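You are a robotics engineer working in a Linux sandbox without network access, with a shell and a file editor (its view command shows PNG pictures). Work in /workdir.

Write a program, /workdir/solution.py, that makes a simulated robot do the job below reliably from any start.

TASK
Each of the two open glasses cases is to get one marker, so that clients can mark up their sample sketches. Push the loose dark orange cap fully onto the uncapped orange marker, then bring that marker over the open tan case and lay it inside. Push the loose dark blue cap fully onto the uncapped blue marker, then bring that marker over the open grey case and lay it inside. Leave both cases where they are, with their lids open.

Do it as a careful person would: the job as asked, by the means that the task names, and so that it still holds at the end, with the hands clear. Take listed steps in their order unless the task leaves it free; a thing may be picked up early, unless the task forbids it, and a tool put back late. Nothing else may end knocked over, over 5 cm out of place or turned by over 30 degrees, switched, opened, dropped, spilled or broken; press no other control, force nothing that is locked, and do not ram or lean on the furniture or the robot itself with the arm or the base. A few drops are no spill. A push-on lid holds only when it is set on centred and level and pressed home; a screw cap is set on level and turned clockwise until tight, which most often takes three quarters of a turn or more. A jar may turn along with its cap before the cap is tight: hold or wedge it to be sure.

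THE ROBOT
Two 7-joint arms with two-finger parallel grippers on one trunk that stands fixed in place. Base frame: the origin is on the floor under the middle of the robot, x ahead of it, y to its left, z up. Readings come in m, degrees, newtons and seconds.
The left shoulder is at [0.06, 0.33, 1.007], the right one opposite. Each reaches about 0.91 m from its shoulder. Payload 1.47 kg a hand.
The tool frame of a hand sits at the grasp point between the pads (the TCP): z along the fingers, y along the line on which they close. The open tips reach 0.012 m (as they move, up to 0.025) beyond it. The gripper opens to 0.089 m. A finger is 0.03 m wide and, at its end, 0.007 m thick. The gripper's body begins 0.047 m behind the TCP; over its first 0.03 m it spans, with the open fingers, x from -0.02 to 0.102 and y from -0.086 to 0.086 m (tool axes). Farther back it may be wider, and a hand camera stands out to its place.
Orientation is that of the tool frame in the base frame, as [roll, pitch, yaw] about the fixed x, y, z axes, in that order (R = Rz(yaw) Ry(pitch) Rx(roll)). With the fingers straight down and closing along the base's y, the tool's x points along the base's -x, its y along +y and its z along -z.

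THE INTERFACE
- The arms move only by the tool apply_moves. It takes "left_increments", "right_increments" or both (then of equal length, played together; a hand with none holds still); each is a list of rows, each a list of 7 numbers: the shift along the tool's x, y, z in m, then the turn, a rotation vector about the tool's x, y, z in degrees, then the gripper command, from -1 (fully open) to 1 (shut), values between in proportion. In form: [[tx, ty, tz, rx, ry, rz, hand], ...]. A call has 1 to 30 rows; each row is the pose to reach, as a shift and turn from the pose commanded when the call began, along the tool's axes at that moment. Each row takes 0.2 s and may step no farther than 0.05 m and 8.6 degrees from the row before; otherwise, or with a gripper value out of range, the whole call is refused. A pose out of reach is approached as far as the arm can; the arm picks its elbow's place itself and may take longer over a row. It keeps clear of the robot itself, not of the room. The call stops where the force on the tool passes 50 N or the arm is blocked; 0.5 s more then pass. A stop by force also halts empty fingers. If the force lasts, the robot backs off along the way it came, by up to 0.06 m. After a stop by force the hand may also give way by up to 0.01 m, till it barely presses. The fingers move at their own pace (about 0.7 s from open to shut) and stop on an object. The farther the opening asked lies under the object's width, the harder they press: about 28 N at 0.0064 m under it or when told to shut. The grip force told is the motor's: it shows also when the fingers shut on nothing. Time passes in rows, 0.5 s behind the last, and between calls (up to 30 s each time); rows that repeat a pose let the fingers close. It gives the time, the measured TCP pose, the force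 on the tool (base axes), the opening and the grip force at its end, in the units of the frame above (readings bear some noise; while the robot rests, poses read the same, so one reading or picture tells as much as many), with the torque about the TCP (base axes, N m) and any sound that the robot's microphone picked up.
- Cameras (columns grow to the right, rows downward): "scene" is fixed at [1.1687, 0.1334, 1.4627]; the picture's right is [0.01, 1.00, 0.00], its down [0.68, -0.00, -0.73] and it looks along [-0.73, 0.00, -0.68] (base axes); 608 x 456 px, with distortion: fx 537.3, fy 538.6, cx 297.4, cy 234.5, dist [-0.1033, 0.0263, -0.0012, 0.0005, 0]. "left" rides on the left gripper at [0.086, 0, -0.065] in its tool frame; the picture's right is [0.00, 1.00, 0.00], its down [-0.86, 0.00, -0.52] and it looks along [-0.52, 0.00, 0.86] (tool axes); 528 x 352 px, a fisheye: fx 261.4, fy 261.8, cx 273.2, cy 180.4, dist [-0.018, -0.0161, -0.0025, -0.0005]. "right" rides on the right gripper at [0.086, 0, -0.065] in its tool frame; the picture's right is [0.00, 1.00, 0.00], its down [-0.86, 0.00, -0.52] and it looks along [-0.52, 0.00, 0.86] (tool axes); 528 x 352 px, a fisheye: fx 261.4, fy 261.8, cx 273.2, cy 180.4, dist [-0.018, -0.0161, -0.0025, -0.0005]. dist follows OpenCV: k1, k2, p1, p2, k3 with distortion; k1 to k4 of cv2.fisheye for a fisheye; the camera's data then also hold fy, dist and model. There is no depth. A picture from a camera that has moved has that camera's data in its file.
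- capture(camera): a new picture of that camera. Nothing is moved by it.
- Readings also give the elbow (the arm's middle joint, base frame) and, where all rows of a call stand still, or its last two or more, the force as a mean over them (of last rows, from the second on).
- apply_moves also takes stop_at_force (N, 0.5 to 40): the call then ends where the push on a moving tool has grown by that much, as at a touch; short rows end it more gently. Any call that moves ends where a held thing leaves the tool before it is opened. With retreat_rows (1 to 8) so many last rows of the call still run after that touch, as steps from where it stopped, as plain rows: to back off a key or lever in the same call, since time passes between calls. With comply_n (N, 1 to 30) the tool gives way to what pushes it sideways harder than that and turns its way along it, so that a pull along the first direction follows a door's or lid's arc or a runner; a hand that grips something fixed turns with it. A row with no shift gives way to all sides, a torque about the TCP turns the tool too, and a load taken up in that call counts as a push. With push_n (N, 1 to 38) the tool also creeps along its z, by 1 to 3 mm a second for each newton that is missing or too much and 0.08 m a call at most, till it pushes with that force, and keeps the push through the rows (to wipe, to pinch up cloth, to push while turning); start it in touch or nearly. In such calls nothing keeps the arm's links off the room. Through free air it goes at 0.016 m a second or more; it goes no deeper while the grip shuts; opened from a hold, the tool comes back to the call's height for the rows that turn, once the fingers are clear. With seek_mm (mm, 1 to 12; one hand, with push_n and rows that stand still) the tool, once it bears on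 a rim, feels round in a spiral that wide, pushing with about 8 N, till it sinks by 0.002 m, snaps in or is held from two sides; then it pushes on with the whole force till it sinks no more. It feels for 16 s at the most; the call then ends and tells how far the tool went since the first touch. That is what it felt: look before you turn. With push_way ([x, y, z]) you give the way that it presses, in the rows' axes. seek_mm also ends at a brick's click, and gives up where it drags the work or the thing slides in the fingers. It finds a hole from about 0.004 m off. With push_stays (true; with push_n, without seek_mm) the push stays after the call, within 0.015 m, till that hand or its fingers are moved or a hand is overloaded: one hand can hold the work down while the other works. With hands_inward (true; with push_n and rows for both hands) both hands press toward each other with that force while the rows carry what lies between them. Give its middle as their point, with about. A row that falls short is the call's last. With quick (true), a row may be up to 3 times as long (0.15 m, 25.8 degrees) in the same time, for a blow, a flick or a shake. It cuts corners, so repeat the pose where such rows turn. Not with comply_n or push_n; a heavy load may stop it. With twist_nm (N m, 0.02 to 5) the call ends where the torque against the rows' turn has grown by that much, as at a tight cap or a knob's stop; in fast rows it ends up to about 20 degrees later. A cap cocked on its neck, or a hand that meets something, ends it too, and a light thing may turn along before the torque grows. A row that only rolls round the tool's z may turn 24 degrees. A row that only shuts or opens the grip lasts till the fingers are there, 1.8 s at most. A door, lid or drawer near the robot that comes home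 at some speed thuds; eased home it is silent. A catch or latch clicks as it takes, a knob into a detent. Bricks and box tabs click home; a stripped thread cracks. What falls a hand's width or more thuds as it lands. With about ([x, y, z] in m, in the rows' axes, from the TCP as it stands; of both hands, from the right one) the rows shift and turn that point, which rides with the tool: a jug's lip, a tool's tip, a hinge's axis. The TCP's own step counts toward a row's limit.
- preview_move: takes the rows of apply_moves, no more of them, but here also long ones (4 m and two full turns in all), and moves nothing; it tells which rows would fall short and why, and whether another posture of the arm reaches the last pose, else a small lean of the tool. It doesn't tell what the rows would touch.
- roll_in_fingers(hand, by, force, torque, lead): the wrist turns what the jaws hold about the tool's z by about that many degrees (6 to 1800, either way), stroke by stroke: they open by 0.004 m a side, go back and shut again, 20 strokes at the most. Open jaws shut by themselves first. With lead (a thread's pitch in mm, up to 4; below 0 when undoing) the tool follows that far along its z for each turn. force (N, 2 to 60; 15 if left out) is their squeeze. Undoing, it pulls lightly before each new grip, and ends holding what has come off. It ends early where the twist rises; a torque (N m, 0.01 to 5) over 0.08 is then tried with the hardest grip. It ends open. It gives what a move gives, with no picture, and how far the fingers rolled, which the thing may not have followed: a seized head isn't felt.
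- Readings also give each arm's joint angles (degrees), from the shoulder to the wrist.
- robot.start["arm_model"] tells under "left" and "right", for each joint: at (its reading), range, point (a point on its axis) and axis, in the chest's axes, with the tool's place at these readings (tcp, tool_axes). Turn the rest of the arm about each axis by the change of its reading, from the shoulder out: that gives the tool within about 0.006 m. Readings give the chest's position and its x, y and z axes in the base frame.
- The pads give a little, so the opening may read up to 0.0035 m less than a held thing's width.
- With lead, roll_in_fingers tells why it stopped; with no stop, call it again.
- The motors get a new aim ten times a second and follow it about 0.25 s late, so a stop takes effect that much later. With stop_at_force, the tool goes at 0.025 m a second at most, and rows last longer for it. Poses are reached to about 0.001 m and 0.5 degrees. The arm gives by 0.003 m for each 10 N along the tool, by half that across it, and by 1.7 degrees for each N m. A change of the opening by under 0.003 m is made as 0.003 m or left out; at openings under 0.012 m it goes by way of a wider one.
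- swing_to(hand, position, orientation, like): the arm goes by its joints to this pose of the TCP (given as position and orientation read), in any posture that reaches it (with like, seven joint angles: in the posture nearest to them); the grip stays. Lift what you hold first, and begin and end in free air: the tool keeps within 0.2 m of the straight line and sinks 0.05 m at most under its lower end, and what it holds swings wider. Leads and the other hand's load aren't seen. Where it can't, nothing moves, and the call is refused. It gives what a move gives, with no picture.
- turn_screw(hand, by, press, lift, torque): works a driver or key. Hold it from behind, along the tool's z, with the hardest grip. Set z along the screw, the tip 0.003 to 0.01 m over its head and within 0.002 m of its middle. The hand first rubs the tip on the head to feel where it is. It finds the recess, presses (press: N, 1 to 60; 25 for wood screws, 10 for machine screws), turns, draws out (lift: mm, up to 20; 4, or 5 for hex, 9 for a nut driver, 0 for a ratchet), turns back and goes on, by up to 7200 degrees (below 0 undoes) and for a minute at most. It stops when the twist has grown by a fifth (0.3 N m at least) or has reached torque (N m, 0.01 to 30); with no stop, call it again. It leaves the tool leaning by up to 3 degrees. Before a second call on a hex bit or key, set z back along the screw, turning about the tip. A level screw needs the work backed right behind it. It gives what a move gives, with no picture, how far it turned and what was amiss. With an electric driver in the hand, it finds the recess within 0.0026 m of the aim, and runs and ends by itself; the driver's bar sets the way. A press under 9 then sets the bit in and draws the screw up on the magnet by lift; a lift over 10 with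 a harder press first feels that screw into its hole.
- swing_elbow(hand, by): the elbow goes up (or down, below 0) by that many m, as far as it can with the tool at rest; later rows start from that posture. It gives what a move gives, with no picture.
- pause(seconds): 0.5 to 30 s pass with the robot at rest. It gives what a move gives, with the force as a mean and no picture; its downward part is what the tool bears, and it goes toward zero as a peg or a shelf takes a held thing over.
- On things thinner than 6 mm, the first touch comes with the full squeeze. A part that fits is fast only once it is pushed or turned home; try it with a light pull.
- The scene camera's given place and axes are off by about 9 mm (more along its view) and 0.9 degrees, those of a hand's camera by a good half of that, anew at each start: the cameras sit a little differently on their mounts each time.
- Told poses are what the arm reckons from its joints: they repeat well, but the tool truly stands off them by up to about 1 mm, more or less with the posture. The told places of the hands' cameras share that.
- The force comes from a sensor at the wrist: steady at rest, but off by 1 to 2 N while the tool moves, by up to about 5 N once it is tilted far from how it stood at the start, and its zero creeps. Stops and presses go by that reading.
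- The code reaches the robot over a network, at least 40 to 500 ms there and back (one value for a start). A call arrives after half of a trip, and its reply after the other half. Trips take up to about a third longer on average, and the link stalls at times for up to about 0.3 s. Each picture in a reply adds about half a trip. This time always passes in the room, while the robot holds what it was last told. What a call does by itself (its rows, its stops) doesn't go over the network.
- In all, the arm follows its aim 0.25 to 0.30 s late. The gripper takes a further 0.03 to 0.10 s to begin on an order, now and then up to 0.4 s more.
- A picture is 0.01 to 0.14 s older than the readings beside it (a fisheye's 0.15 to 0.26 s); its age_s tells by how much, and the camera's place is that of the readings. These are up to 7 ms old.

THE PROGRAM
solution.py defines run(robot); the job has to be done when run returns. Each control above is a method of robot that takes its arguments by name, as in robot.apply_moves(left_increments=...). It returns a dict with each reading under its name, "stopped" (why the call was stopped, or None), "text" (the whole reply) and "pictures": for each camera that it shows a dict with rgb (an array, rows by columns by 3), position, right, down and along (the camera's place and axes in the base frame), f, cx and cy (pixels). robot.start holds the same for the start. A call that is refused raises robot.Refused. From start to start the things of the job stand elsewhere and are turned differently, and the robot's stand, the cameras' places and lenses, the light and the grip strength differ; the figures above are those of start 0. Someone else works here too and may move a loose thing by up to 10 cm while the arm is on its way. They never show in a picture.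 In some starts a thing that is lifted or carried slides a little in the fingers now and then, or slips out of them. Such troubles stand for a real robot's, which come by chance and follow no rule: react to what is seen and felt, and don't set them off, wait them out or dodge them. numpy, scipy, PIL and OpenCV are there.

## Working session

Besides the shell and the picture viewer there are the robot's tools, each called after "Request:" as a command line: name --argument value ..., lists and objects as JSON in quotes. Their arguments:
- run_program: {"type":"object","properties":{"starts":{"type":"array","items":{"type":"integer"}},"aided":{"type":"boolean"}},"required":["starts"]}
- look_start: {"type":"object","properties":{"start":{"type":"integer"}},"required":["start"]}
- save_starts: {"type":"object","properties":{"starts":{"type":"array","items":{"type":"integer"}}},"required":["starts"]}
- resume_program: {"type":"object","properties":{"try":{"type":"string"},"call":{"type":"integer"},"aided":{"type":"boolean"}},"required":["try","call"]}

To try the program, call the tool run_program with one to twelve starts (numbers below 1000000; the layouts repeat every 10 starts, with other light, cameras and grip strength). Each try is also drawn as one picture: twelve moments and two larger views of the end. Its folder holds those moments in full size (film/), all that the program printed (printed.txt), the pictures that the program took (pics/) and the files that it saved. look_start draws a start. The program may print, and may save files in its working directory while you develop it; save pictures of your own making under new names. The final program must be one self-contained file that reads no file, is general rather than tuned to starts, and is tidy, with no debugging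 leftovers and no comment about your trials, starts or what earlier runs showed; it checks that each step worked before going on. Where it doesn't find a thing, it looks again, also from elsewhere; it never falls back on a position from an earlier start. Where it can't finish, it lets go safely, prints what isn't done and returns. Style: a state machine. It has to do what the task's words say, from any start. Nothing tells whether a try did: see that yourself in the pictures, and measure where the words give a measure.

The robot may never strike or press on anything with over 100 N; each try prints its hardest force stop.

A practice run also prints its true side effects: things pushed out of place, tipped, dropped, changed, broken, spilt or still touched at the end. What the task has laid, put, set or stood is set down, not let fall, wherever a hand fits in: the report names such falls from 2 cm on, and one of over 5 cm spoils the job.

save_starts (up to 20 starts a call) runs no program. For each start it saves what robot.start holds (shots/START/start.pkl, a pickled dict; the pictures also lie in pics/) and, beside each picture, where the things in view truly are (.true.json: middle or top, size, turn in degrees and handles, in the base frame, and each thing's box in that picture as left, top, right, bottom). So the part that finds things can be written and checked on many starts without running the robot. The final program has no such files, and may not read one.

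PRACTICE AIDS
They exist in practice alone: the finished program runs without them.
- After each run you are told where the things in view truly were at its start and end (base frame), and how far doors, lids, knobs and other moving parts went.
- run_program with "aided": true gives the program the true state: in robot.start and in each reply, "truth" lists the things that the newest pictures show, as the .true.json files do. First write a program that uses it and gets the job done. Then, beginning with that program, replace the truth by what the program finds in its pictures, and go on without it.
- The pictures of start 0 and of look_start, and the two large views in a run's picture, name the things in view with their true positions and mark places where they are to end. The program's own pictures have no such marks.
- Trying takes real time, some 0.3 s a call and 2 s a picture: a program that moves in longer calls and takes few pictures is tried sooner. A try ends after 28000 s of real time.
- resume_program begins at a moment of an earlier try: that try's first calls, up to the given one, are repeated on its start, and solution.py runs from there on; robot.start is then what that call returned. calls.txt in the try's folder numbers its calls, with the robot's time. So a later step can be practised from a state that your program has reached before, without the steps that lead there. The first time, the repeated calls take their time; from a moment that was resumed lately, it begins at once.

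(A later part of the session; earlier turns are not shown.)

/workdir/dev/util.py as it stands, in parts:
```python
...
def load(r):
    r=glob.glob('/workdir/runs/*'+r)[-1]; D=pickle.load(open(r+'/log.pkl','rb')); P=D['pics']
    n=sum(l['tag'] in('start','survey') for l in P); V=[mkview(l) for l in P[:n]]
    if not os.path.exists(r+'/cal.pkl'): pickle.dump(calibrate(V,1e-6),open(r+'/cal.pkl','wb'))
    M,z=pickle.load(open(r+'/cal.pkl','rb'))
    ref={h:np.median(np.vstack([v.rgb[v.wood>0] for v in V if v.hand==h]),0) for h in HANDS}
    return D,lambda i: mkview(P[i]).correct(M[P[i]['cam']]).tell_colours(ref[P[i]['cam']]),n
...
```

```bash
cd /workdir && cat src/60_plan.py
```

```text
# ---------------------------------------------------------------- planning

class World:
    """What is believed to be where. Held parts are given in their hand's tool frame."""

    def __init__(self):
        self.table = None
        self.centre = None
        self.cases = {}
        self.loose = {}
        self.held = {hand: None for hand in HANDS}

    @staticmethod
    def key(part):
        return part.colour, "cap" if part.kind == "cap" else "marker"

    def holder(self, key):
        return next((hand for hand, part in self.held.items() if part and self.key(part) == key), None)

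    def part(self, key):
        hand = self.holder(key)
        return self.held[hand] if hand else self.loose.get(key)

    def is_bare(self, points):
        return bool((points[:, 0] > self.front).all())

    def floor(self, point):
        return self.table + CASE_FLOOR * any(case.covers(point) for case in self.cases.values())


@dataclass
class Grasp:
    opening: float
    hover: np.ndarray
    pose: np.ndarray
    lift: list


@dataclass
class Laying:
    hover: np.ndarray
    steps: list
    leave: np.ndarray


class Planner:
    """Chooses poses and routes that are within reach and clear of everything known."""

    def __init__(self, arms, world):
        self.arms, self.world = arms, world

    def obstacles(self, hand=None, skip=()):
        boxes = [box for case in self.world.cases.values() for box in case.boxes()]
        boxes += [box for key, part in self.world.loose.items() if key not in skip for box in part.boxes()]
        if hand:
            boxes += self.occupied(OTHER[hand], self.arms.tool(OTHER[hand]))
        return boxes

    def occupied(self, hand, tool):
        load = self.world.held[hand]
        boxes = hand_boxes(self.arms.width(hand)) + (load.boxes() if load else [])
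        return [box.moved(tool) for box in boxes]

    def body(self, opening, load=None):
        points = hand_points(2 * round(opening * 500))
        return np.vstack([points, load.points()]) if load else points

    def room(self, points, poses, boxes, table=True):
        """Least clearance of the tool-fixed points along the poses."""
        least = np.inf
        for tool in poses:
            placed = apply(tool, points)
            least = min(least, clearance(placed, boxes))
            if table:
                least = min(least, placed[:, 2].min() - self.world.table)
            if least < 0:
                break
        return least

    def effort(self, hand, tool):
        """A cost that grows toward the limits of the arm; infinite beyond them."""
        stretch, twist, bend, roll = self.arms.posture(hand, tool)
        fold = bend * np.cos(np.radians(twist))
        if stretch > MAX_STRETCH or abs(roll) > MAX_WRIST_ROLL or fold < LEAST_WRIST_FOLD:
            return np.inf
        return max(stretch - 0.60, 0) / 0.02 + max(28 - fold, 0) / 8 + max(abs(roll) - 105, 0) / 30

    def route(self, hand, target):
        """The lowest clear way to the target, or None."""
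        here, boxes = self.arms.tool(hand), self.obstacles(hand)
        points = self.body(self.arms.width(hand), self.world.held[hand])
        wanted = max(min(0.02, 0.8 * self.room(points, [here, target], boxes)), 0.0)
        ways = [[target]]
        for height in self.world.table + np.arange(0.07, 0.32, 0.025):
            if height > min(here[2, 3], target[2, 3]):
                up, over = (shifted(p, UP * max(height - p[2, 3], 0)) for p in (here, target))
                ways.append([up, over, target])
        refusals = 0
        for way in ways:
            if self.room(points, self.arms.path(hand, way, step=0.012), boxes) >= wanted:
                if self.arms.can_reach(hand, self.arms.path(hand, way)):
                    return way
                refusals += 1
                if refusals == 3:
                    break
        return None

    def grips(self, hand, part):
        """Ways to pinch the part, as (cost, opening, tool pose)."""
        openings = ((0.038, 0.0), (0.028, 0.7), (0.022, 2.5))
        if part.upright:
            ahead = bearing(part.middle - self.arms.shoulder[hand])
            for aside, pitch, (opening, cost) in itertools.product(
                    range(-160, 161, 20), (50, 42, 35), openings):
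                axes = hand_axes(ahead + aside, pitch)
                bare = 0.005 + FINGER_HALF * np.sin(np.radians(pitch))
                tips = part.at(bare if part.axis[2] > 0 else CAP_LENGTH - bare)
                yield (cost + abs(aside) / 180 + (50 - pitch) / 15, opening,
                       pose(tips - axes[:, 2] * fingertip(2 * RADIUS), axes))
            return
        best, stations, front = {"cap": (0.024, (0.024,), -1),
                                 "marker": (0.07, np.arange(0.02, 0.081, 0.01), 1),
                                 "capped": (0.07, np.arange(0.02, 0.131, 0.01), 1)}[part.kind]
        floor = self.world.floor(part.middle)
        for station, side, pitch, roll, (opening, cost) in itertools.product(
                stations, (1, -1), (0, 7, -7, 14, -14, 21, -21, 30, -30), (0, 6, -6, 12, -12), openings):
            axes = hand_axes(bearing(side * part.axis), pitch, roll)
            lowest = (FINGER_HALF * abs(axes[2, 0]) + (opening / 2 + FINGER_THICK) * abs(axes[2, 1]))
            point = part.at(station)
            overlap = min((point[2] - floor - 0.0012 - lowest) / -axes[2, 2], 0.008)
            if overlap + FINGER_HALF * abs(axes[2, 0]) > 0.0025 and overlap > -0.002:
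                cost += abs(station - best) / 0.02 + 2.0 * (side != front) + abs(pitch) / 10 + abs(roll) / 4
                yield cost, opening, pose(point - axes[:, 2] * (fingertip(2 * RADIUS) - overlap), axes)

    def grasps(self, hand, part):
        """Clear grasps of a loose part, the best first."""
        boxes = self.obstacles(skip=[World.key(part)])
        options = [(cost + self.effort(hand, tool), opening, tool) for cost, opening, tool in self.grips(hand, part)]
        options = sorted((o for o in options if o[0] < np.inf), key=lambda o: o[0])
        for wanted, dearest in ((0.009, 4.5), (0.005, 9.0), (0.0015, np.inf)):
            for cost, opening, tool in options:
                if cost > dearest:
                    break
                points = self.body(opening)
                if self.room(points, [tool], boxes, table=False) < wanted:
                    continue
                if apply(tool, points[points[:, 2] < -0.04])[:, 2].min() < self.world.table + 0.008:
                    continue
                hover = self.way_out(hand, tool, points, boxes, wanted, (0.0,))
                loaded = self.body(2 * RADIUS, part.moved(inverse(tool)))
                lift = hover and self.way_out(hand, tool, loaded, boxes, wanted, (0.0, 0.015, -0.015))
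                if lift:
                    yield Grasp(opening, hover[-1], tool, lift)

    def way_out(self, hand, tool, points, boxes, wanted, sidesteps):
        """A short clear way up from a pose at the table."""
        wanted = min(wanted, self.room(points, [tool], boxes, table=False) - 0.0005)
        back = -tool[:3, 2] * 0.045
        for sidestep, rise, slant in itertools.product(sidesteps, (back, UP * 0.045), (0.0, 0.015, -0.015)):
            first = shifted(tool, tool[:3, 1] * sidestep + UP * 0.008 * bool(sidestep))
            last = shifted(first, rise + tool[:3, 1] * slant)
            if slant and not sidestep and len(sidesteps) == 1:
                continue
            poses = self.arms.line(hand, tool, first, 0.008) + self.arms.line(hand, first, last, 0.008)
            if self.effort(hand, last) < np.inf and self.room(points, poses, boxes, table=False) >= wanted:
                return [first, last]
        return None

    def holding(self, hand, frame, spin):
        """The tool pose that puts the held part at this frame, spun about its axis."""
        load = self.world.held[hand]
        grip = pose(load.frame[:3, 3], axes_from(load.axis, cross([0, 1, 0], load.axis)))
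        return frame @ pose([0, 0, 0], turn([0, 0, spin])) @ inverse(grip)

    def pushers(self, marker, length, wanted):
        """Poses of the two shut hands at the ends of a lying marker, or None."""
        if abs(marker.axis[1]) < 0.6:
            return None
        boxes = self.obstacles(skip=[(marker.colour, "marker"), (marker.colour, "cap")])
        points, found = self.body(0.0), {}
        for hand in HANDS:
            way = -OUTWARD[hand] * np.sign(marker.axis[1]) * marker.axis
            end = marker.at(length / 2) - way * (length / 2 + PUSH_GAP)
            options = []
            for spin, swing, slant in itertools.product(PUSH_SPINS, (0, 7, -7, 14, -14), (0, 5, -5)):
                axes = turn(way * swing) @ turn(cross(way, UP) * slant) @ hand_axes(bearing(way) + spin)
                fingers = points[points[:, 2] > fingertip(0.0) - 2 * RADIUS] @ axes.T
                tips = axes[:, 2] * fingertip(0.0)
                position = end - tips - way * ((fingers - tips) @ way).max()
                position[2] = self.world.table + 0.002 - fingers[:, 2].min()
                tool = pose(position, axes)
                options.append((PUSH_SPINS[spin] + abs(swing) / 7 + abs(slant) / 3 + self.effort(hand, tool), tool))
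            options.sort(key=lambda option: option[0])
            clear = (option for option in options if option[0] < np.inf and wanted <= self.room(
                points, [shifted(option[1], s) for s in (0, way * 0.012, -way * 0.008, UP * 0.03)], boxes, table=False))
            found[hand] = list(itertools.islice(clear, 6))
            if not found[hand]:
                return None
        for (_, left), (_, right) in sorted(itertools.product(*found.values()), key=lambda p: p[0][0] + p[1][0]):
            if self.room(points, [left], [box.moved(right) for box in hand_boxes(0.0)], table=False) > 0.045:
                return {"left": left, "right": right}
        return None

    def stroke_is_clear(self, hand, tool, marker, wanted):
        """Whether the hand, at the cap before the nib, can slide it on."""
        boxes = self.obstacles(skip=[(marker.colour, "marker"), (marker.colour, "cap")])
        poses = [shifted(tool, -marker.axis * d) for d in np.linspace(0, LINE_UP_GAP + LOOSE_DEPTH, 4)]
        poses += [shifted(p, UP * 0.04) for p in (poses[0], poses[-1])]
        return (all(self.effort(hand, p) < np.inf for p in poses)
                and self.room(self.body(0.028), poses, boxes, table=False) >= wanted)

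    def workable(self, marker, wanted=0.003):
        """Whether the cap can be slid on and pressed home where the marker lies."""
        hand, spot = cap_side(marker), cap_on(marker, -LINE_UP_GAP)
        if marker.middle[2] > self.world.table + RADIUS + 0.001:
            return False
        strokes = (tool for cost, opening, tool in self.grips(hand, spot) if cost < 1.5 and opening == 0.028)
        return (self.pushers(marker, LENGTH["capped"], wanted) is not None
                and any(self.stroke_is_clear(hand, tool, marker, wanted) for tool in strokes))

    def layings(self, hand, case, start=None):
        """Ways to tilt the held marker into the case: one end down to its wall, then level."""
        load, options = self.world.held[hand], []
        for way, aside, spin in itertools.product((1, -1), (0.008, 0.013, 0.003, 0.017), range(0, 360, 5)):
            axis = case.frame[:3, 0] * way
            middle = apply(case.frame, np.array([0, -aside, CASE_FLOOR + RADIUS]))
            tool = self.holding(hand, pose(middle - axis * load.length / 2, axes_from(axis, UP)), spin)
            lean = np.degrees(np.arcsin(tool[:3, 2] @ case.frame[:3, 1]))
            if tool[2, 2] < -0.7 and -3 < lean < 17:
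                cost = abs(aside - 0.008) / 0.008 + abs(lean - 5) / 6 + self.effort(hand, tool)
                if start is not None:
                    cost += np.linalg.norm(turn_vector(start[:3, :3].T @ tool[:3, :3])) / 60
                options.append((cost, axis, middle, tool))
        boxes, fingers = self.obstacles(), self.body(RELEASE_OPENING)
        gripping, marker = self.body(2 * RADIUS), load.points()
        for wanted in (0.006, 0.002):
            for cost, axis, middle, tool in sorted(options, key=lambda o: o[0]):
                if cost == np.inf:
                    break
                lift = UP * max(self.world.table + CASE_FLOOR + 0.001 - apply(tool, fingers)[:, 2].min(), 0.0005)
                middle, tool = middle + lift, shifted(tool, lift)
                for end in (-1, 1):
                    low = middle + end * axis * load.length / 2
                    tilt = pose(low, turn(cross(UP, axis) * end * 9)) @ pose(-low)
                    wall = end * axis * (CASE_INNER[0] - load.length / 2)
                    hover = shifted(tool, UP * 0.055 - case.frame[:3, 1] * 0.004)
                    steps = [shifted(tilt @ tool, -end * axis * 0.005 + UP * 0.03),
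                             shifted(tilt @ tool, -end * axis * 0.005 + UP * 0.005),
                             shifted(tilt @ tool, wall + UP * 0.005),
                             shifted(tool, wall * 0.8 + UP * 0.003), shifted(tool, wall * 0.5)]
                    leave = shifted(steps[-1], UP * 0.06 - case.frame[:3, 1] * 0.004)
                    if (all(self.effort(hand, p) < np.inf for p in (hover, *steps))
                            and self.room(gripping, [hover, *steps], boxes, table=False) > wanted
                            and self.room(marker, [hover, *steps], [case.lid_box()], table=False) > wanted
                            and self.room(fingers, self.arms.line(hand, steps[-1], leave, 0.015), boxes, False) > wanted):
                        yield Laying(hover, steps, leave)
                        break

    def putting(self, hand, part):
        """The tool pose that lays the held part where this one lies, or tips it over there."""
        load = self.world.held[hand]
        for rise in (0, 10, 20, 30) if load.kind == "cap" else (0,):
            low = 0.0 if load.axis[2] < 0 else load.length
            tilt = turn(cross(part.axis, UP) * rise * (-1 if low else 1))
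            frame = pose(part.at(low), tilt) @ pose(-part.at(low)) @ part.frame
            frame[2, 3] += self.world.table - replace(part, frame=frame).points()[:, 2].min()
            frame[:3, :3] = axes_from(frame[:3, 2], UP)
            tool = min((self.holding(hand, frame, spin) for spin in (0, 180)), key=lambda t: t[2, 2])
            points = apply(tool, self.body(RELEASE_OPENING))
            tips = self.body(RELEASE_OPENING)[:, 2] > -0.04
            if points[~tips, 2].min() > self.world.table + 0.015:
                return shifted(tool, UP * max(self.world.table + 0.001 - points[tips, 2].min(), 0))
        return None

    def spots(self, part, near):
        """Lying places for a part on free table in the middle, the best first."""
        boxes, options = self.obstacles(skip=[World.key(part)]), []
        marker = self.world.loose.get((part.colour, "marker"))
        for x, y in itertools.product(np.arange(0.42, 0.73, 0.02), np.arange(-0.14, 0.141, 0.02)):
            middle = np.array([x, y, self.world.table + RADIUS])
            if any(case.covers(middle, 0.02) for case in self.world.cases.values()):
                continue
            for yaw in range(0, 360, 45 if part.kind == "cap" else 15):
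                axis = heading(yaw)
                off = angle_between(axis, marker.axis) if marker else np.degrees(np.arccos(abs(axis[1])))
                if off < (95 if part.kind == "cap" else 50):
                    options.append((np.linalg.norm(middle[:2] - near[:2]) / 0.1 + abs(y) / 0.2 + off / 60, middle, axis))
        for _, middle, axis in sorted(options, key=lambda option: option[0]):
            spot = replace(part, frame=pose(middle - axis * part.length / 2, axes_from(axis, UP)))
            stations = np.linspace(-0.02, part.length + 0.04, 10)
            if (self.world.is_bare(spot.at(stations))
                    and clearance(spot.points(), boxes) > (0.025 if part.kind == "cap" else 0.012)):
                yield spot

    def set_downs(self, hand):
        """Tool poses that put the held part down: if they can, where the next step needs it."""
        load, boxes = self.world.held[hand], self.obstacles()
        here = load.moved(self.arms.tool(hand)).middle
        marker = self.world.loose.get((load.colour, "marker"))
        wishes = [(self.spots(load, here), None)]
        if load.kind == "marker":
            wishes[:0] = [(self.spots(load, here), wanted) for wanted in (0.014, 0.007)]
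        elif load.kind == "cap" and marker and abs(load.axis[2]) < 0.55:
            wishes[:0] = [([cap_on(marker, -LINE_UP_GAP)], None)]
        for spots, wanted in wishes:
            for spot in spots:
                tool = self.putting(hand, spot)
                if (tool is not None and self.effort(hand, tool) < 3
                        and self.room(self.body(RELEASE_OPENING), [tool, shifted(tool, UP * 0.04)], boxes, False) > 0.005
                        and (wanted is None or self.workable(spot, wanted))):
                    yield tool
```

```bash
cd /workdir && cat src/70_machine.py; cat dev/stub_eyes.py; cat dev/spy.py; cat dev/util.py; cat build.sh
```

```text
# ---------------------------------------------------------------- the job

class Machine:
    """Each state is a method that does one step, checks it and returns the next state."""

    def __init__(self, robot):
        self.arms, self.world = Arms(robot), World()
        self.eyes = Eyes(self.arms, self.world)
        self.planner = Planner(self.arms, self.world)
        self.done, self.skipped, self.laid = [], [], set()
        self.visits = Counter()
        self.task = None

    def run(self):
        state = self.survey
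        while state:
            self.visits[self.job, state.__name__] += 1
            if self.visits[self.job, state.__name__] > VISITS.get(state.__name__, np.inf):
                state = self.give_up
            state = self.step(state)

    def step(self, state):
        try:
            return state()
        except self.arms.robot.Refused as refusal:
            print("A call was refused:", refusal)
            self.arms.rest()
            return None if state == self.finish else self.decide

    # ---- the job in hand

    @property
    def job(self):
        return next((job for job in JOBS if job not in self.done + self.skipped), None)

    @property
    def case(self):
        return self.world.cases.get(self.job[1])

    @property
    def marker_hand(self):
        return min(HANDS, key=lambda hand: np.linalg.norm(self.case.middle - self.arms.shoulder[hand]))

    def missing(self):
        """Names of the things that the job needs and whose place isn't known."""
        colour, case = self.job
        marker = self.world.part((colour, "marker"))
        names = [] if marker else [colour + " marker"]
        if not (marker and marker.kind == "capped") and not self.world.part((colour, "cap")):
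            names.append(colour + " cap")
        return names + ([] if self.case else [case + " case"])

    # ---- moves that several states use

    def travel(self, hand, target):
        self.arms.raise_elbow(hand)
        for _ in range(2):
            way = self.planner.route(hand, target)
            if way is None:
                return False
            step = 0.016 if self.world.held[hand] else 0.03
            if not self.arms.move(hand, *way, step=step) and not self.grips_hold():
                return False
            if np.linalg.norm(self.arms.tool(hand)[:3, 3] - target[:3, 3]) < 0.004:
                return self.grips_hold()
        return False

    def grips_hold(self):
        """False, with the belief put right, if a held thing has left the fingers."""
        lost = [hand for hand in HANDS if self.world.held[hand] and self.arms.width(hand) < LEAST_GRIP]
        for hand in lost:
            print(f"The {self.world.held[hand].colour} {self.world.held[hand].kind} slipped out of the {hand} hand.")
            self.world.held[hand] = None
            self.arms.rest(2.0)
        return not lost

    def park(self, hand):
        """Get the hand out of the other's way, over bare table if it holds something."""
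        here, load = self.arms.tool(hand), self.world.held[hand]
        if OUTWARD[hand] * here[1, 3] > 0.28 and here[2, 3] > self.world.table + 0.12:
            return True
        spots = [np.array([x, OUTWARD[hand] * y, self.world.table + 0.16])
                 for y in (0.32, 0.40, 0.48) for x in self.world.centre[0] + np.array([-0.03, 0.05, -0.1, 0.12])]
        spots.sort(key=lambda spot: bool(load) and any(c.covers(spot, 0.05) for c in self.world.cases.values()))
        for spot in spots:
            target = pose(spot, hand_axes(0))
            if self.planner.effort(hand, target) < 1 and self.travel(hand, target):
                return True
            if load and not self.world.held[hand]:
                break
        return False

    def pinch(self, hand, key, suits=None):
        """Hover over a loose part, look again, go down and shut the fingers; the grasp if it holds."""
        if not self.park(OTHER[hand]):
            return None
        for _ in range(4):
            believed = self.world.loose[key]
            for grasp in itertools.islice(filter(suits, self.planner.grasps(hand, believed)), 0, 40, 4):
                if self.arms.opening[hand] != grasp.opening:
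                    self.arms.set_opening(hand, grasp.opening)
                if self.travel(hand, grasp.hover):
                    break
            else:
                return None
            self.eyes.update([self.eyes.look(hand)])
            if key not in self.world.loose:
                return None
            if separation(believed, self.world.loose[key]) < 0.003:
                break
        else:
            return None
        part = self.world.loose[key]
        target = displacement(believed, part) @ grasp.pose
        self.arms.move(hand, shifted(grasp.hover, target[:3, 3] - grasp.pose[:3, 3]))
        arrived = self.arms.move(hand, target, step=0.005, stop_at_force=7)
        if arrived or np.linalg.norm(self.arms.tool(hand)[:3, 3] - target[:3, 3]) < 0.0025:
            if arrived:
                self.arms.trim(hand, target)
            else:
                self.arms.nudge(hand, UP * 0.0008)
            self.eyes.update([self.eyes.look(hand)])
            if key in self.world.loose and separation(part, self.world.loose[key]) < 0.004:
                self.arms.set_opening(hand, 0.0)
                if LEAST_GRIP < self.arms.width(hand) < 2 * RADIUS + 0.003:
                    self.world.held[hand] = centred(self.world.loose.pop(key).moved(inverse(self.arms.tool(hand))))
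                    return grasp
                print(f"The {hand} hand missed the {key[0]} {key[1]}.")
                self.arms.set_opening(hand, grasp.opening)
        self.arms.move(hand, grasp.hover, step=0.012)
        self.eyes.update([self.eyes.look(hand)])
        return None

    def let_go(self, hand):
        part = self.world.held[hand].moved(self.arms.tool(hand))
        axis = unit(part.axis * [1, 1, 0])
        middle = np.array([*part.middle[:2], self.world.floor(part.middle) + RADIUS])
        self.arms.set_opening(hand, RELEASE_OPENING)
        self.world.held[hand] = None
        self.world.loose[World.key(part)] = replace(part, frame=pose(middle - axis * part.length / 2, axes_from(axis, UP)))

    def lookouts(self, around=None):
        """Hands and poses from which to look over the table, first around a given point."""
        spots = [] if around is None else [(around[0], around[1], 0.17), (around[0], around[1], 0.27)]
        x = self.world.centre[0]
        spots += [(x + dx, y, 0.25) for dx in (-0.03, 0.12) for y in (0.0, 0.18, -0.18, 0.40, -0.40)]
        for x, y, height in spots:
            spot = np.array([x, y, self.world.table + height])
            for hand in sorted(HANDS, key=lambda h: (bool(self.world.held[h]), -OUTWARD[h] * y)):
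                ahead = bearing(spot - self.arms.shoulder[hand])
                targets = [pose(spot - heading(ahead) * back, hand_axes(ahead, pitch))
                           for back, pitch in ((0.04, 20), (0.08, 30), (0.14, 35))]
                target = next((t for t in targets if self.planner.effort(hand, t) < 1.5), None)
                if target is not None:
                    yield hand, target
                    break

    def look_from(self, hand, target):
        if self.park(OTHER[hand]) and self.travel(hand, target):
            if not self.world.held[hand] and self.arms.width(hand) < 0.06:
                self.arms.set_opening(hand, FULL_OPENING)
            self.eyes.update([self.eyes.look(hand)])
            return True
        return False

    # ---- states

    def survey(self):
        """Look over the table with both hands; calibrate the cameras and find the things."""
        views = [self.eyes.view(hand, self.arms.robot.start["pictures"][hand]) for hand in HANDS]
        for x, y, z, yaw, pitch in SURVEY_POSES:
            paths = {hand: self.arms.path(hand, [pose([x, y * OUTWARD[hand], z], hand_axes(yaw * OUTWARD[hand], pitch))])
                     for hand in HANDS}
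            self.arms.play(paths, rest=3)
            views += [self.eyes.look(hand) for hand in HANDS]
        self.eyes.calibrate(views)
        self.eyes.update(views)
        middles = [part.middle for part in self.world.loose.values()]
        self.world.centre = np.mean(middles or [self.arms.tool(hand)[:3, 3] for hand in HANDS], axis=0)
        self.world.front = self.world.centre[0] - 0.16
        return self.decide

    def decide(self):
        """Pick the next step from what is held and what lies where."""
        self.grips_hold()
        if self.job is None:
            return self.finish
        for hand, part in self.world.held.items():
            if part:
                self.task = hand
                ready = part.kind == "capped" and self.case and hand == self.marker_hand
                return self.lay if ready else self.set_down
        if self.missing():
            return self.search
        marker, cap = (self.world.loose.get((self.job[0], name)) for name in ("marker", "cap"))
        if marker.kind == "capped":
            return self.fetch(marker, self.marker_hand)
        depth = depth_in(marker, cap)
        if depth is not None and depth > CATCH_DEPTH:
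            if self.planner.pushers(marker, MARKER_LENGTH + CAP_LENGTH - depth, 0.002):
                return self.press_home
            return self.fetch(marker, self.marker_hand)
        if not self.planner.workable(marker):
            return self.fetch(marker, self.marker_hand)
        if depth is not None and depth > -2.5 * LINE_UP_GAP:
            return self.slip_on
        return self.fetch(cap, cap_side(marker))

    def fetch(self, part, hand):
        """Take the part with this hand or, if that one can't get at it, with the other."""
        if next(self.planner.grasps(hand, part), None) is None:
            hand = OTHER[hand]
        self.task = hand, World.key(part)
        return self.take

    def search(self):
        """Look again, from more places, for whatever the job lacks."""
        for hand, target in self.lookouts(self.eyes.last_seen(self.missing()[0])):
            self.look_from(hand, target)
            if not self.missing():
                break
        return self.decide

    def take(self):
        """Pinch a loose part and lift it."""
        hand, key = self.task
        grasp = self.pinch(hand, key)
        if grasp:
            carry = self.arms.tool(hand) @ inverse(grasp.pose)
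            self.arms.move(hand, *(carry @ p for p in grasp.lift), step=0.012)
        return self.decide

    def set_down(self):
        """Put a held part on the table; a cap is laid on its side."""
        hand = self.task
        self.park(OTHER[hand])
        self.eyes.check_grip(hand)
        for tool in itertools.islice(self.planner.set_downs(hand), 8):
            if self.travel(hand, shifted(tool, UP * 0.02)):
                self.eyes.check_grip(hand)
                if self.arms.move(hand, shifted(tool, UP * 0.009), step=0.004, stop_at_force=5):
                    self.arms.move(hand, tool, step=0.002, stop_at_force=4)
                if self.grips_hold():
                    self.let_go(hand)
                    self.arms.nudge(hand, UP * 0.045, step=0.01)
                    self.eyes.update([self.eyes.look(hand)])
                break
            if not self.world.held[hand]:
                break
        return self.decide

    def slip_on(self):
        """Pinch the cap where it lies before the nib and slide it on along the table."""
        key = self.job[0], "marker"
        marker = self.world.loose[key]
        hand = cap_side(marker)
        if not self.pinch(hand, (self.job[0], "cap"), lambda g: self.planner.stroke_is_clear(hand, g.pose, marker, 0.002)):
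            return self.decide
        level = self.arms.tool(hand)[2, 3]

        def slide(depth, aside, up):
            marker, cap = self.world.loose[key], self.world.held[hand].moved(self.arms.tool(hand))
            mouth = marker.at(MARKER_LENGTH - depth) + cross(UP, marker.axis) * aside
            swing = turn(UP * wrap(bearing(marker.axis) - bearing(cap.axis)))
            target = pose(mouth, swing) @ pose(-cap.at(0.0)) @ self.arms.tool(hand)
            target[2, 3] = level + 0.0002 + up
            self.arms.move(hand, target, step=0.003)
            self.arms.trim(hand, target)

        for offset in PROBES:
            for depth in (-0.004, 0.004, CATCH_DEPTH + 0.004):
                if not self.grips_hold() or key not in self.world.loose:
                    break
                before = self.world.loose[key]
                slide(depth, *offset)
                self.eyes.update([self.eyes.look(hand)])
                if key not in self.world.loose or separation(before, self.world.loose[key]) > 0.004:
                    break
            else:
                slide(LOOSE_DEPTH, *offset)
                break
        if self.grips_hold():
            self.let_go(hand)
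        self.arms.nudge(hand, UP * 0.045, step=0.01)
        self.eyes.update([self.eyes.look(hand)])
        return self.decide

    def press_home(self):
        """Squeeze the marker end to end between the shut hands till the cap snaps on."""
        colour = self.job[0]
        marker, cap = (self.world.loose[colour, name] for name in ("marker", "cap"))
        length = (cap.at(CAP_LENGTH) - marker.at(0.0)) @ marker.axis
        tools = self.planner.pushers(marker, length, 0.002)
        for hand in (cap_side(marker), OTHER[cap_side(marker)]):
            self.arms.set_opening(hand, 0.0)
            if not self.travel(hand, shifted(tools[hand], UP * 0.03)):
                return self.decide
        self.eyes.update([self.eyes.look(hand) for hand in HANDS])
        now = self.world.loose.get((colour, "marker"))
        if not now or separation(marker, now) > 0.003:
            return self.decide
        if all(self.arms.move(hand, tools[hand], step=0.004, stop_at_force=6) for hand in HANDS):
            if self.squeeze(-np.sign(marker.axis[1]) * marker.axis, length + 2 * PUSH_GAP - LENGTH["capped"]):
                del self.world.loose[colour, "cap"]
                self.world.loose[colour, "marker"] = replace(marker, kind="capped")
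        self.arms.play({hand: self.arms.path(hand, [shifted(self.arms.tool(hand), UP * 0.045)], 0.01) for hand in HANDS})
        self.park(OTHER[self.marker_hand])
        self.arms.set_opening(self.marker_hand, 0.038)
        self.eyes.update([self.eyes.look(self.marker_hand)])
        return self.decide

    def squeeze(self, way, slack):
        """Push harder step by step; True if the cap snaps, or has gone all the way under the most force."""
        def close_in(step):
            self.arms.play({hand: self.arms.path(hand, [shifted(self.arms.tool(hand), way * OUTWARD[hand] * step)], 0.002)
                            for hand in HANDS})
            span = (self.arms.tool("right") - self.arms.tool("left"))[:3, 3] @ way
            return np.array([-span, (self.arms.force("right") - self.arms.force("left")) @ way / 2])

        start = close_in(0.0)
        seated, closed, push = False, 0.0, 0.0
        for _ in range(32):
            closed, push = close_in(0.002 if push < MOST_PUSH - 4 else 0.001) - start
            snapped = "snap" in self.arms.reading.get("heard", "")
            if snapped or push > MOST_PUSH or closed > slack + 0.015 or self.arms.reading["stopped"]:
                seated = snapped or (push > MOST_PUSH and abs(closed - slack) < 0.006)
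                break
        print("   closed %.1f of %.1f push %.1f" % (1000 * closed, 1000 * slack, push))
        tight = closed
        for _ in range(10):
            closed, push = close_in(-0.002 - max(push, 0) / 3000) - start
            if closed < tight - 0.006:
                break
        return seated

    def lay(self):
        """Bring the capped marker over its case, look, and lay it inside."""
        hand, colour = self.marker_hand, self.job[0]
        if not self.park(OTHER[hand]) or not self.world.held[hand]:
            return self.decide
        self.eyes.check_grip(hand)
        start = None
        for _ in range(4):
            believed, load = self.case, self.world.held[hand]
            for laying in itertools.islice(self.planner.layings(hand, believed, start), 0, 24, 3):
                if self.travel(hand, laying.hover):
                    break
                if not self.world.held[hand]:
                    return self.decide
            else:
                self.task = hand
                return self.set_down
            self.eyes.check_grip(hand)
            self.eyes.update([self.eyes.look(hand)])
            if not self.case:
                return self.decide
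            start = self.arms.tool(hand)
            if separation(believed, self.case) < 0.004 and separation(load, self.world.held[hand]) < 0.004:
                break
        laying = next(self.planner.layings(hand, self.case, start), None)
        if laying is None or not self.travel(hand, laying.steps[0]):
            return self.decide
        self.arms.move(hand, *laying.steps[1:], step=0.004, stop_at_force=6)
        if not self.grips_hold():
            return self.decide
        if self.arms.tool(hand)[2, 3] > laying.steps[-1][2, 3] + 0.004:
            self.arms.move(hand, laying.hover, step=0.01)
            return self.decide
        self.let_go(hand)
        self.laid.add(colour)
        self.arms.move(hand, laying.leave, step=0.012)
        return self.confirm

    def confirm(self):
        """See that the capped marker lies on the floor of its case."""
        colour = self.job[0]
        self.eyes.update([self.eyes.look(self.marker_hand)])
        if self.missing():
            self.search()
        marker = self.world.loose.get((colour, "marker"))
        if marker and self.case and marker.kind == "capped" and lies_in(marker, self.case):
            self.done.append(self.job)
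        return self.decide

    def give_up(self):
        """Leave this job, with nothing in the hands."""
        for hand in HANDS:
            if self.world.held[hand]:
                self.task = hand
                self.set_down()
        if self.job is None:
            return self.finish
        self.skipped.append(self.job)
        return self.decide

    def finish(self):
        for hand in HANDS:
            self.park(hand)
        for colour, case in JOBS:
            if (colour, case) not in self.done:
                print(f"Not done: the {colour} marker does not lie capped in the {case} case.")
        if len(self.done) == len(JOBS):
            print("Both markers are capped and lie in their cases.")
        return None


def run(robot):
    Machine(robot).run()
NAMES={'orange':'carrot orange marker','blue':'harbour blue marker'}
class Eyes:
    def __init__(s,arms,world): s.arms,s.world=arms,world; s.seen={}
    def view(s,hand,pic): return None
    def look(s,hand): s.arms.picture(hand); return None
    def calibrate(s,views): s.world.table=0.75
    def last_seen(s,name): return s.seen.get(name)
    def update(s,views):
        tr={t['name']:t for t in s.arms.robot.truth}
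        for c in('tan','grey'):
            if c+' case' in tr: t=tr[c+' case']; s.world.cases[c]=Case(c,pose([*t['top'][:2],0.75],turn([0,0,t['yaw']])))
        for c,n in NAMES.items():
            m,k=tr.get(n),tr.get(n+' cap')
            capped=s.world.part((c,'marker')) and s.world.part((c,'marker')).kind=='capped'
            for kind,t in(('marker',m),('cap',k)):
                if not t or s.world.holder((c,kind)): continue
                if kind=='cap' and (capped or s.world.part((c,'marker')) and s.world.part((c,'marker')).kind=='capped'): s.world.loose.pop((c,kind),None); continue
                ax=UP if t['tilt']<20 else heading(t['yaw']+90)
                old=s.world.loose.get((c,kind))
                if old and not old.upright and old.axis@ax<-0.7: ax=-ax
                if capped and not k: continue
                if capped: ax=unit(np.subtract(k['centre'],m['centre']))
                cen=np.array(t['centre']); cen[2]=0.7695 if t['tilt']<20 else s.world.floor(cen)+RADIUS
                s.world.loose[c,kind]=Part('capped' if capped else kind,c,pose(cen-ax*LENGTH[kind]/2,axes_from(ax,[0,1,0])))
    def check_grip(s,h): s.look(h)

# ---- development only: record calls, pictures and truth
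import pickle, time, traceback
np.set_printoptions(precision=4, suppress=True, linewidth=200)
class Spy:
    def __init__(s,robot):
        s.r=robot; s.start=robot.start; s.Refused=robot.Refused; s.truth=robot.start.get('truth') or []; s.last=robot.start
        s.pics=[]; s.trace=[]; s.state='start'; s.m=None; s.n=0
        for c in ('left','right'): s.keep(c,robot.start['pictures'][c])
    def tools(s): return {h:pose(s.last[h+'_position'],Rotation.from_euler('xyz',s.last[h+'_orientation'],degrees=True).as_matrix()) for h in HANDS}
    def belief(s):
        if not s.m: return None
        w=s.m.world; f=lambda p: p and (p.kind,p.colour,p.frame.copy())
        return dict(held={h:f(p) for h,p in w.held.items()},loose={k:f(p) for k,p in w.loose.items()},cases={k:c.frame.copy() for k,c in w.cases.items()},table=w.table,mounts=dict(getattr(s.m.eyes,'mounts',{})))
    def keep(s,c,p):
        s.pics.append(dict(cam=c,tag=s.state,pic=p,T=s.tools(),w={h:s.last[h+'_width'] for h in HANDS},truth=s.truth,belief=s.belief(),n=s.n,clock=s.last['clock']))
    def __getattr__(s,name):
        def call(**kw):
            r=getattr(s.r,name)(**kw); s.n+=1
            s.truth=r.get('truth') or []
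            if 'left_position' in r:
                s.last=r
                s.trace.append(dict(n=s.n,name=name,state=s.state,clock=r['clock'],T=s.tools(),w={h:r[h+'_width'] for h in HANDS},G={h:r[h+'_gripper_force'] for h in HANDS},F={h:r[h+'_wrist_force'] for h in HANDS},q={h:r[h+'_joint angles'] for h in HANDS},truth=s.truth,stopped=r['stopped'],heard=r.get('heard'),belief=s.belief()))
                if r['stopped'] or r.get('heard') or 'short' in r['text']: print('   #%d'%s.n,(r['stopped'] or '')[:90],r.get('heard') or '',[l[:150] for l in r['text'].split('\n') if 'short' in l])
            if name=='preview_move' and 'short' in r['text']:
                s.np=getattr(s,'np',0)+1
                if s.np<8: print('   #%d preview'%s.n,r['text'][:4],r['text'].split('(',1)[-1][:80])
            if name=='capture': s.keep(kw['camera'],r['pictures'][kw['camera']])
            return r
        return call
def run(robot):
    import sys; out=sys.stdout; sys.stdout=open('spy.txt','w')
    spy=Spy(robot); m=Machine(spy); spy.m=m; step=m.step
    def traced(state):
        spy.state=state.__name__; t=time.process_time()
        if spy.state!='decide': print('#%d t=%.0f'%(spy.n,spy.last['clock']),spy.state,m.task if spy.state in('take','set_down') else '')
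        r=step(state); t=time.process_time()-t
        if t>6: print('   cpu %.1f'%t,spy.state)
        return r
    m.step=traced
    try: m.run()
    except Exception: traceback.print_exc(file=__import__('sys').stdout)
    pickle.dump(dict(pics=spy.pics,trace=spy.trace),open('log.pkl','wb'))

    sys.stdout.close(); sys.stdout=out
    L=open('spy.txt').read().split('\n'); print([l[:70] for l in L if l and l[0] not in '# '])
import glob,pickle,sys,time,os
exec(''.join(open(f).read() for f in sorted(glob.glob('/workdir/src/*.py'))))
np.set_printoptions(precision=4, suppress=True, linewidth=200)
def mkview(l):
    bl=[b.moved(l['T'][h]) for h in HANDS for b in (finger_boxes(l['w'][h]) if h==l['cam'] else hand_boxes(l['w'][h]))]
    return View(l['pic'],l['cam'],bl)
def canvas(v,k=2): return np.ascontiguousarray(cv2.resize(v.rgb[...,::-1],None,fx=k,fy=k,interpolation=cv2.INTER_CUBIC))
def dots(im,v,P,k=2,col=(0,255,0),px=False):
    for u in (P if px else v.project(P)):
        cv2.circle(im,tuple(int(round(x)) for x in (u+0.5)*k-0.5),0 if k<2 else 1,col,-1)
def wire(im,v,b,k=2,col=(0,255,0)):
    C=np.array(list(itertools.product((-1,1),repeat=3)))
    for i in range(8):
        for j in range(i):
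            if abs(C[i]-C[j]).sum()==2:
                P=apply(b.frame,np.linspace(C[i],C[j],12)*b.half)
                cv2.polylines(im,[((v.project(P)+0.5)*k*16).astype(np.int32)],False,col,1,cv2.LINE_AA,4)
def tcase(truth,col,z=0.75):
    t=[x for x in truth if x['name']==col+' case']
    if not t: return None
    t=t[0]; return Case(col,pose([*t['top'][:2],z],turn([0,0,t['yaw']])))
def grid(ims,n):
    ims=list(ims)
    while len(ims)%n: ims.append(np.zeros_like(ims[0]))
    return np.vstack([np.hstack(ims[i:i+n]) for i in range(0,len(ims),n)])

def load(r):
    r=glob.glob('/workdir/runs/*'+r)[-1]; D=pickle.load(open(r+'/log.pkl','rb')); P=D['pics']
    n=sum(l['tag'] in('start','survey') for l in P); V=[mkview(l) for l in P[:n]]
    if not os.path.exists(r+'/cal.pkl'): pickle.dump(calibrate(V,1e-6),open(r+'/cal.pkl','wb'))
    M,z=pickle.load(open(r+'/cal.pkl','rb'))
    ref={h:np.median(np.vstack([v.rgb[v.wood>0] for v in V if v.hand==h]),0) for h in HANDS}
    return D,lambda i: mkview(P[i]).correct(M[P[i]['cam']]).tell_colours(ref[P[i]['cam']]),n
def canvas(v,k=2): return np.ascontiguousarray(cv2.resize(v.rgb[...,::-1].astype(np.uint8),None,fx=k,fy=k,interpolation=cv2.INTER_CUBIC))
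#!/bin/bash
cd /workdir
case $1 in
 stub) cat src/[0-4]*.py dev/stub_eyes.py src/[67]*.py dev/spy.py > solution.py;;
 spy) cat src/*.py dev/spy.py > solution.py;;
 *) cat src/*.py > solution.py;;
esac
python3 -c "import ast;ast.parse(open('solution.py').read())"
```

```bash
cd /workdir && ls runs; cat dev/show.py dev/paint.py dev/ls.py; python3 - <<'E'
import pickle,glob
for r in sorted(glob.glob('runs/*/log.pkl')):
    try:
        D=pickle.load(open(r,'rb'))
    except Exception as e: print(r,'ERR'); continue
    if isinstance(D,dict) and 'pics' in D: print(r,len(D['pics']),' '.join(l['tag'][:2] for l in D['pics'])[:150])
    else: print(r,type(D),len(D))
E
```

```text
002_start0
003_start0
004_start0
005_start2
005_start8
006_start0
007_start0
008_start2
009_start21
009_start23
009_start24
009_start25
010_start25
011_start25
012_start26
012_start27
012_start28
012_start30
012_start32
012_start33
exec(open('dev/util.py').read())
ims=[]
for a in sys.argv[2:]:
    r,idx=a.split(':'); D=pickle.load(open(glob.glob('runs/*'+r)[-1]+'/log.pkl','rb'))
    for i in idx.split(','):
        l=D['pics'][int(i)]; im=np.ascontiguousarray(l['pic']['rgb'][...,::-1]); cv2.putText(im,'%s %s %s #%d'%(r,i,l['tag'],l['n']),(5,15),0,0.45,(0,255,0)); ims.append(im)
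cv2.imwrite('dev/a.png',grid(ims,int(sys.argv[1])))
exec(open('dev/util.py').read())
C={'orange':(0,140,255),'dark orange':(0,0,255),'blue':(255,200,0),'dark blue':(255,0,80),'white':(200,200,200),'lining':(0,110,0)}
ims=[]
for a in sys.argv[1:]:
    r,i=a.split(':'); D,get,n=load(r); v=get(int(i))
    ims.append(np.vstack([canvas(v,1),np.clip(sum(v.paint[k][...,None]*np.array(c) for k,c in C.items()),0,255).astype(np.uint8)]))
cv2.imwrite('dev/a.png',grid(ims,3))
exec(open('dev/util.py').read())
D=pickle.load(open(glob.glob('runs/*'+sys.argv[1])[-1]+'/log.pkl','rb')); lo,hi=int(sys.argv[2]),int(sys.argv[3]); pat=sys.argv[4]
for i,l in enumerate(D['pics']):
    if lo<=l['n']<=hi: print(i,l['n'],l['tag'],l['cam'],[(t['centre'],t['yaw'],t['tilt']) for t in l['truth'] if pat in t['name']])
runs/002_start0/log.pkl <class 'list'> 12
runs/003_start0/log.pkl <class 'list'> 12
runs/004_start0/log.pkl <class 'list'> 7
runs/005_start2/log.pkl <class 'list'> 10
runs/005_start8/log.pkl <class 'list'> 10
runs/008_start2/log.pkl 58 st st su su su su su su ta ta ta ta ta li li sl sl sl sl sl sl la se se ta ta la la la co ta ta ta ta li li sl sl sl sl sl sl sl sl sl sl sl sl sl sl 
runs/009_start21/log.pkl 43 st st su su su su su su ta ta se ta ta ta ta li li sl sl sl sl sl sl la la la co ta ta ta ta li li sl sl sl sl sl sl la la la co
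runs/009_start23/log.pkl 31 st st su su su su su su ta ta ta ta ta li li sl sl sl sl sl sl gi se se se se se se se se gi
runs/009_start24/log.pkl 230 st st su su su su su su ta ta se ta ta ta ta ta li li sl sl sl sl sl sl sl sl sl sl sl sl sl sl sl sl sl sl sl sl sl sl sl sl sl sl sl sl sl sl sl sl 
runs/009_start25/log.pkl 92 st st su su su su su su ta ta ta ta li li sl sl sl sl sl sl li li sl sl sl sl sl sl sl sl sl sl li li sl sl sl sl sl sl li li sl sl sl sl sl sl li li 
runs/010_start25/log.pkl 48 st st su su su su su su ta ta se se se ta ta se se se ta ta se se se ta ta se se se ta ta se se se se se se se se se se se se se se se se se gi
runs/011_start25/log.pkl 66 st st su su su su su su ta ta se se se ta ta se se se ta ta se se se sl sl sl sl sl sl pr pr pr ta ta la la la co ta ta se se se ta ta se ta ta se se 
runs/012_start26/log.pkl 68 st st su su su su su su ta ta se se se ta ta se se se ta ta se se se sl sl sl sl sl sl pr pr pr ta ta la la la co ta ta se se se ta ta se se se ta ta 
runs/012_start27/log.pkl 198 st st su su su su su su ta ta ta se se se ta ta se se se ta ta ta ta ta ta ta ta ta ta ta ta ta ta ta ta ta ta ta ta ta se se se ta ta ta ta se se se 
runs/012_start28/log.pkl 116 st st su su su su su su ta ta ta se se se ta ta se se se ta ta se se se sl sl sl sl sl sl pr pr pr ta ta la la la co ta ta se se se ta ta se se se ta 
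runs/012_start30/log.pkl 49 st st su su su su su su ta ta se ta ta se se se ta ta se se se ta ta se se se sl sl sl sl sl sl pr pr pr ta ta la la la co ta ta se se ta ta se se
runs/012_start32/log.pkl 126 st st su su su su su su ta ta se se se ta ta se se se ta ta se se se ta ta se se se ta ta se se se ta ta se se se ta ta se se se ta ta se se se ta ta 
runs/012_start33/log.pkl 69 st st su su su su su su ta ta ta se se se ta ta se se se ta ta se se se sl sl sl sl sl sl pr pr pr ta ta la la la co ta ta se se se ta ta se se se ta 
```

```bash
cd /workdir && python3 dev/show.py 3 012_start26:2,4,6,8,9,11,13,14,16,18,19,20
```

```text
(no output)
```

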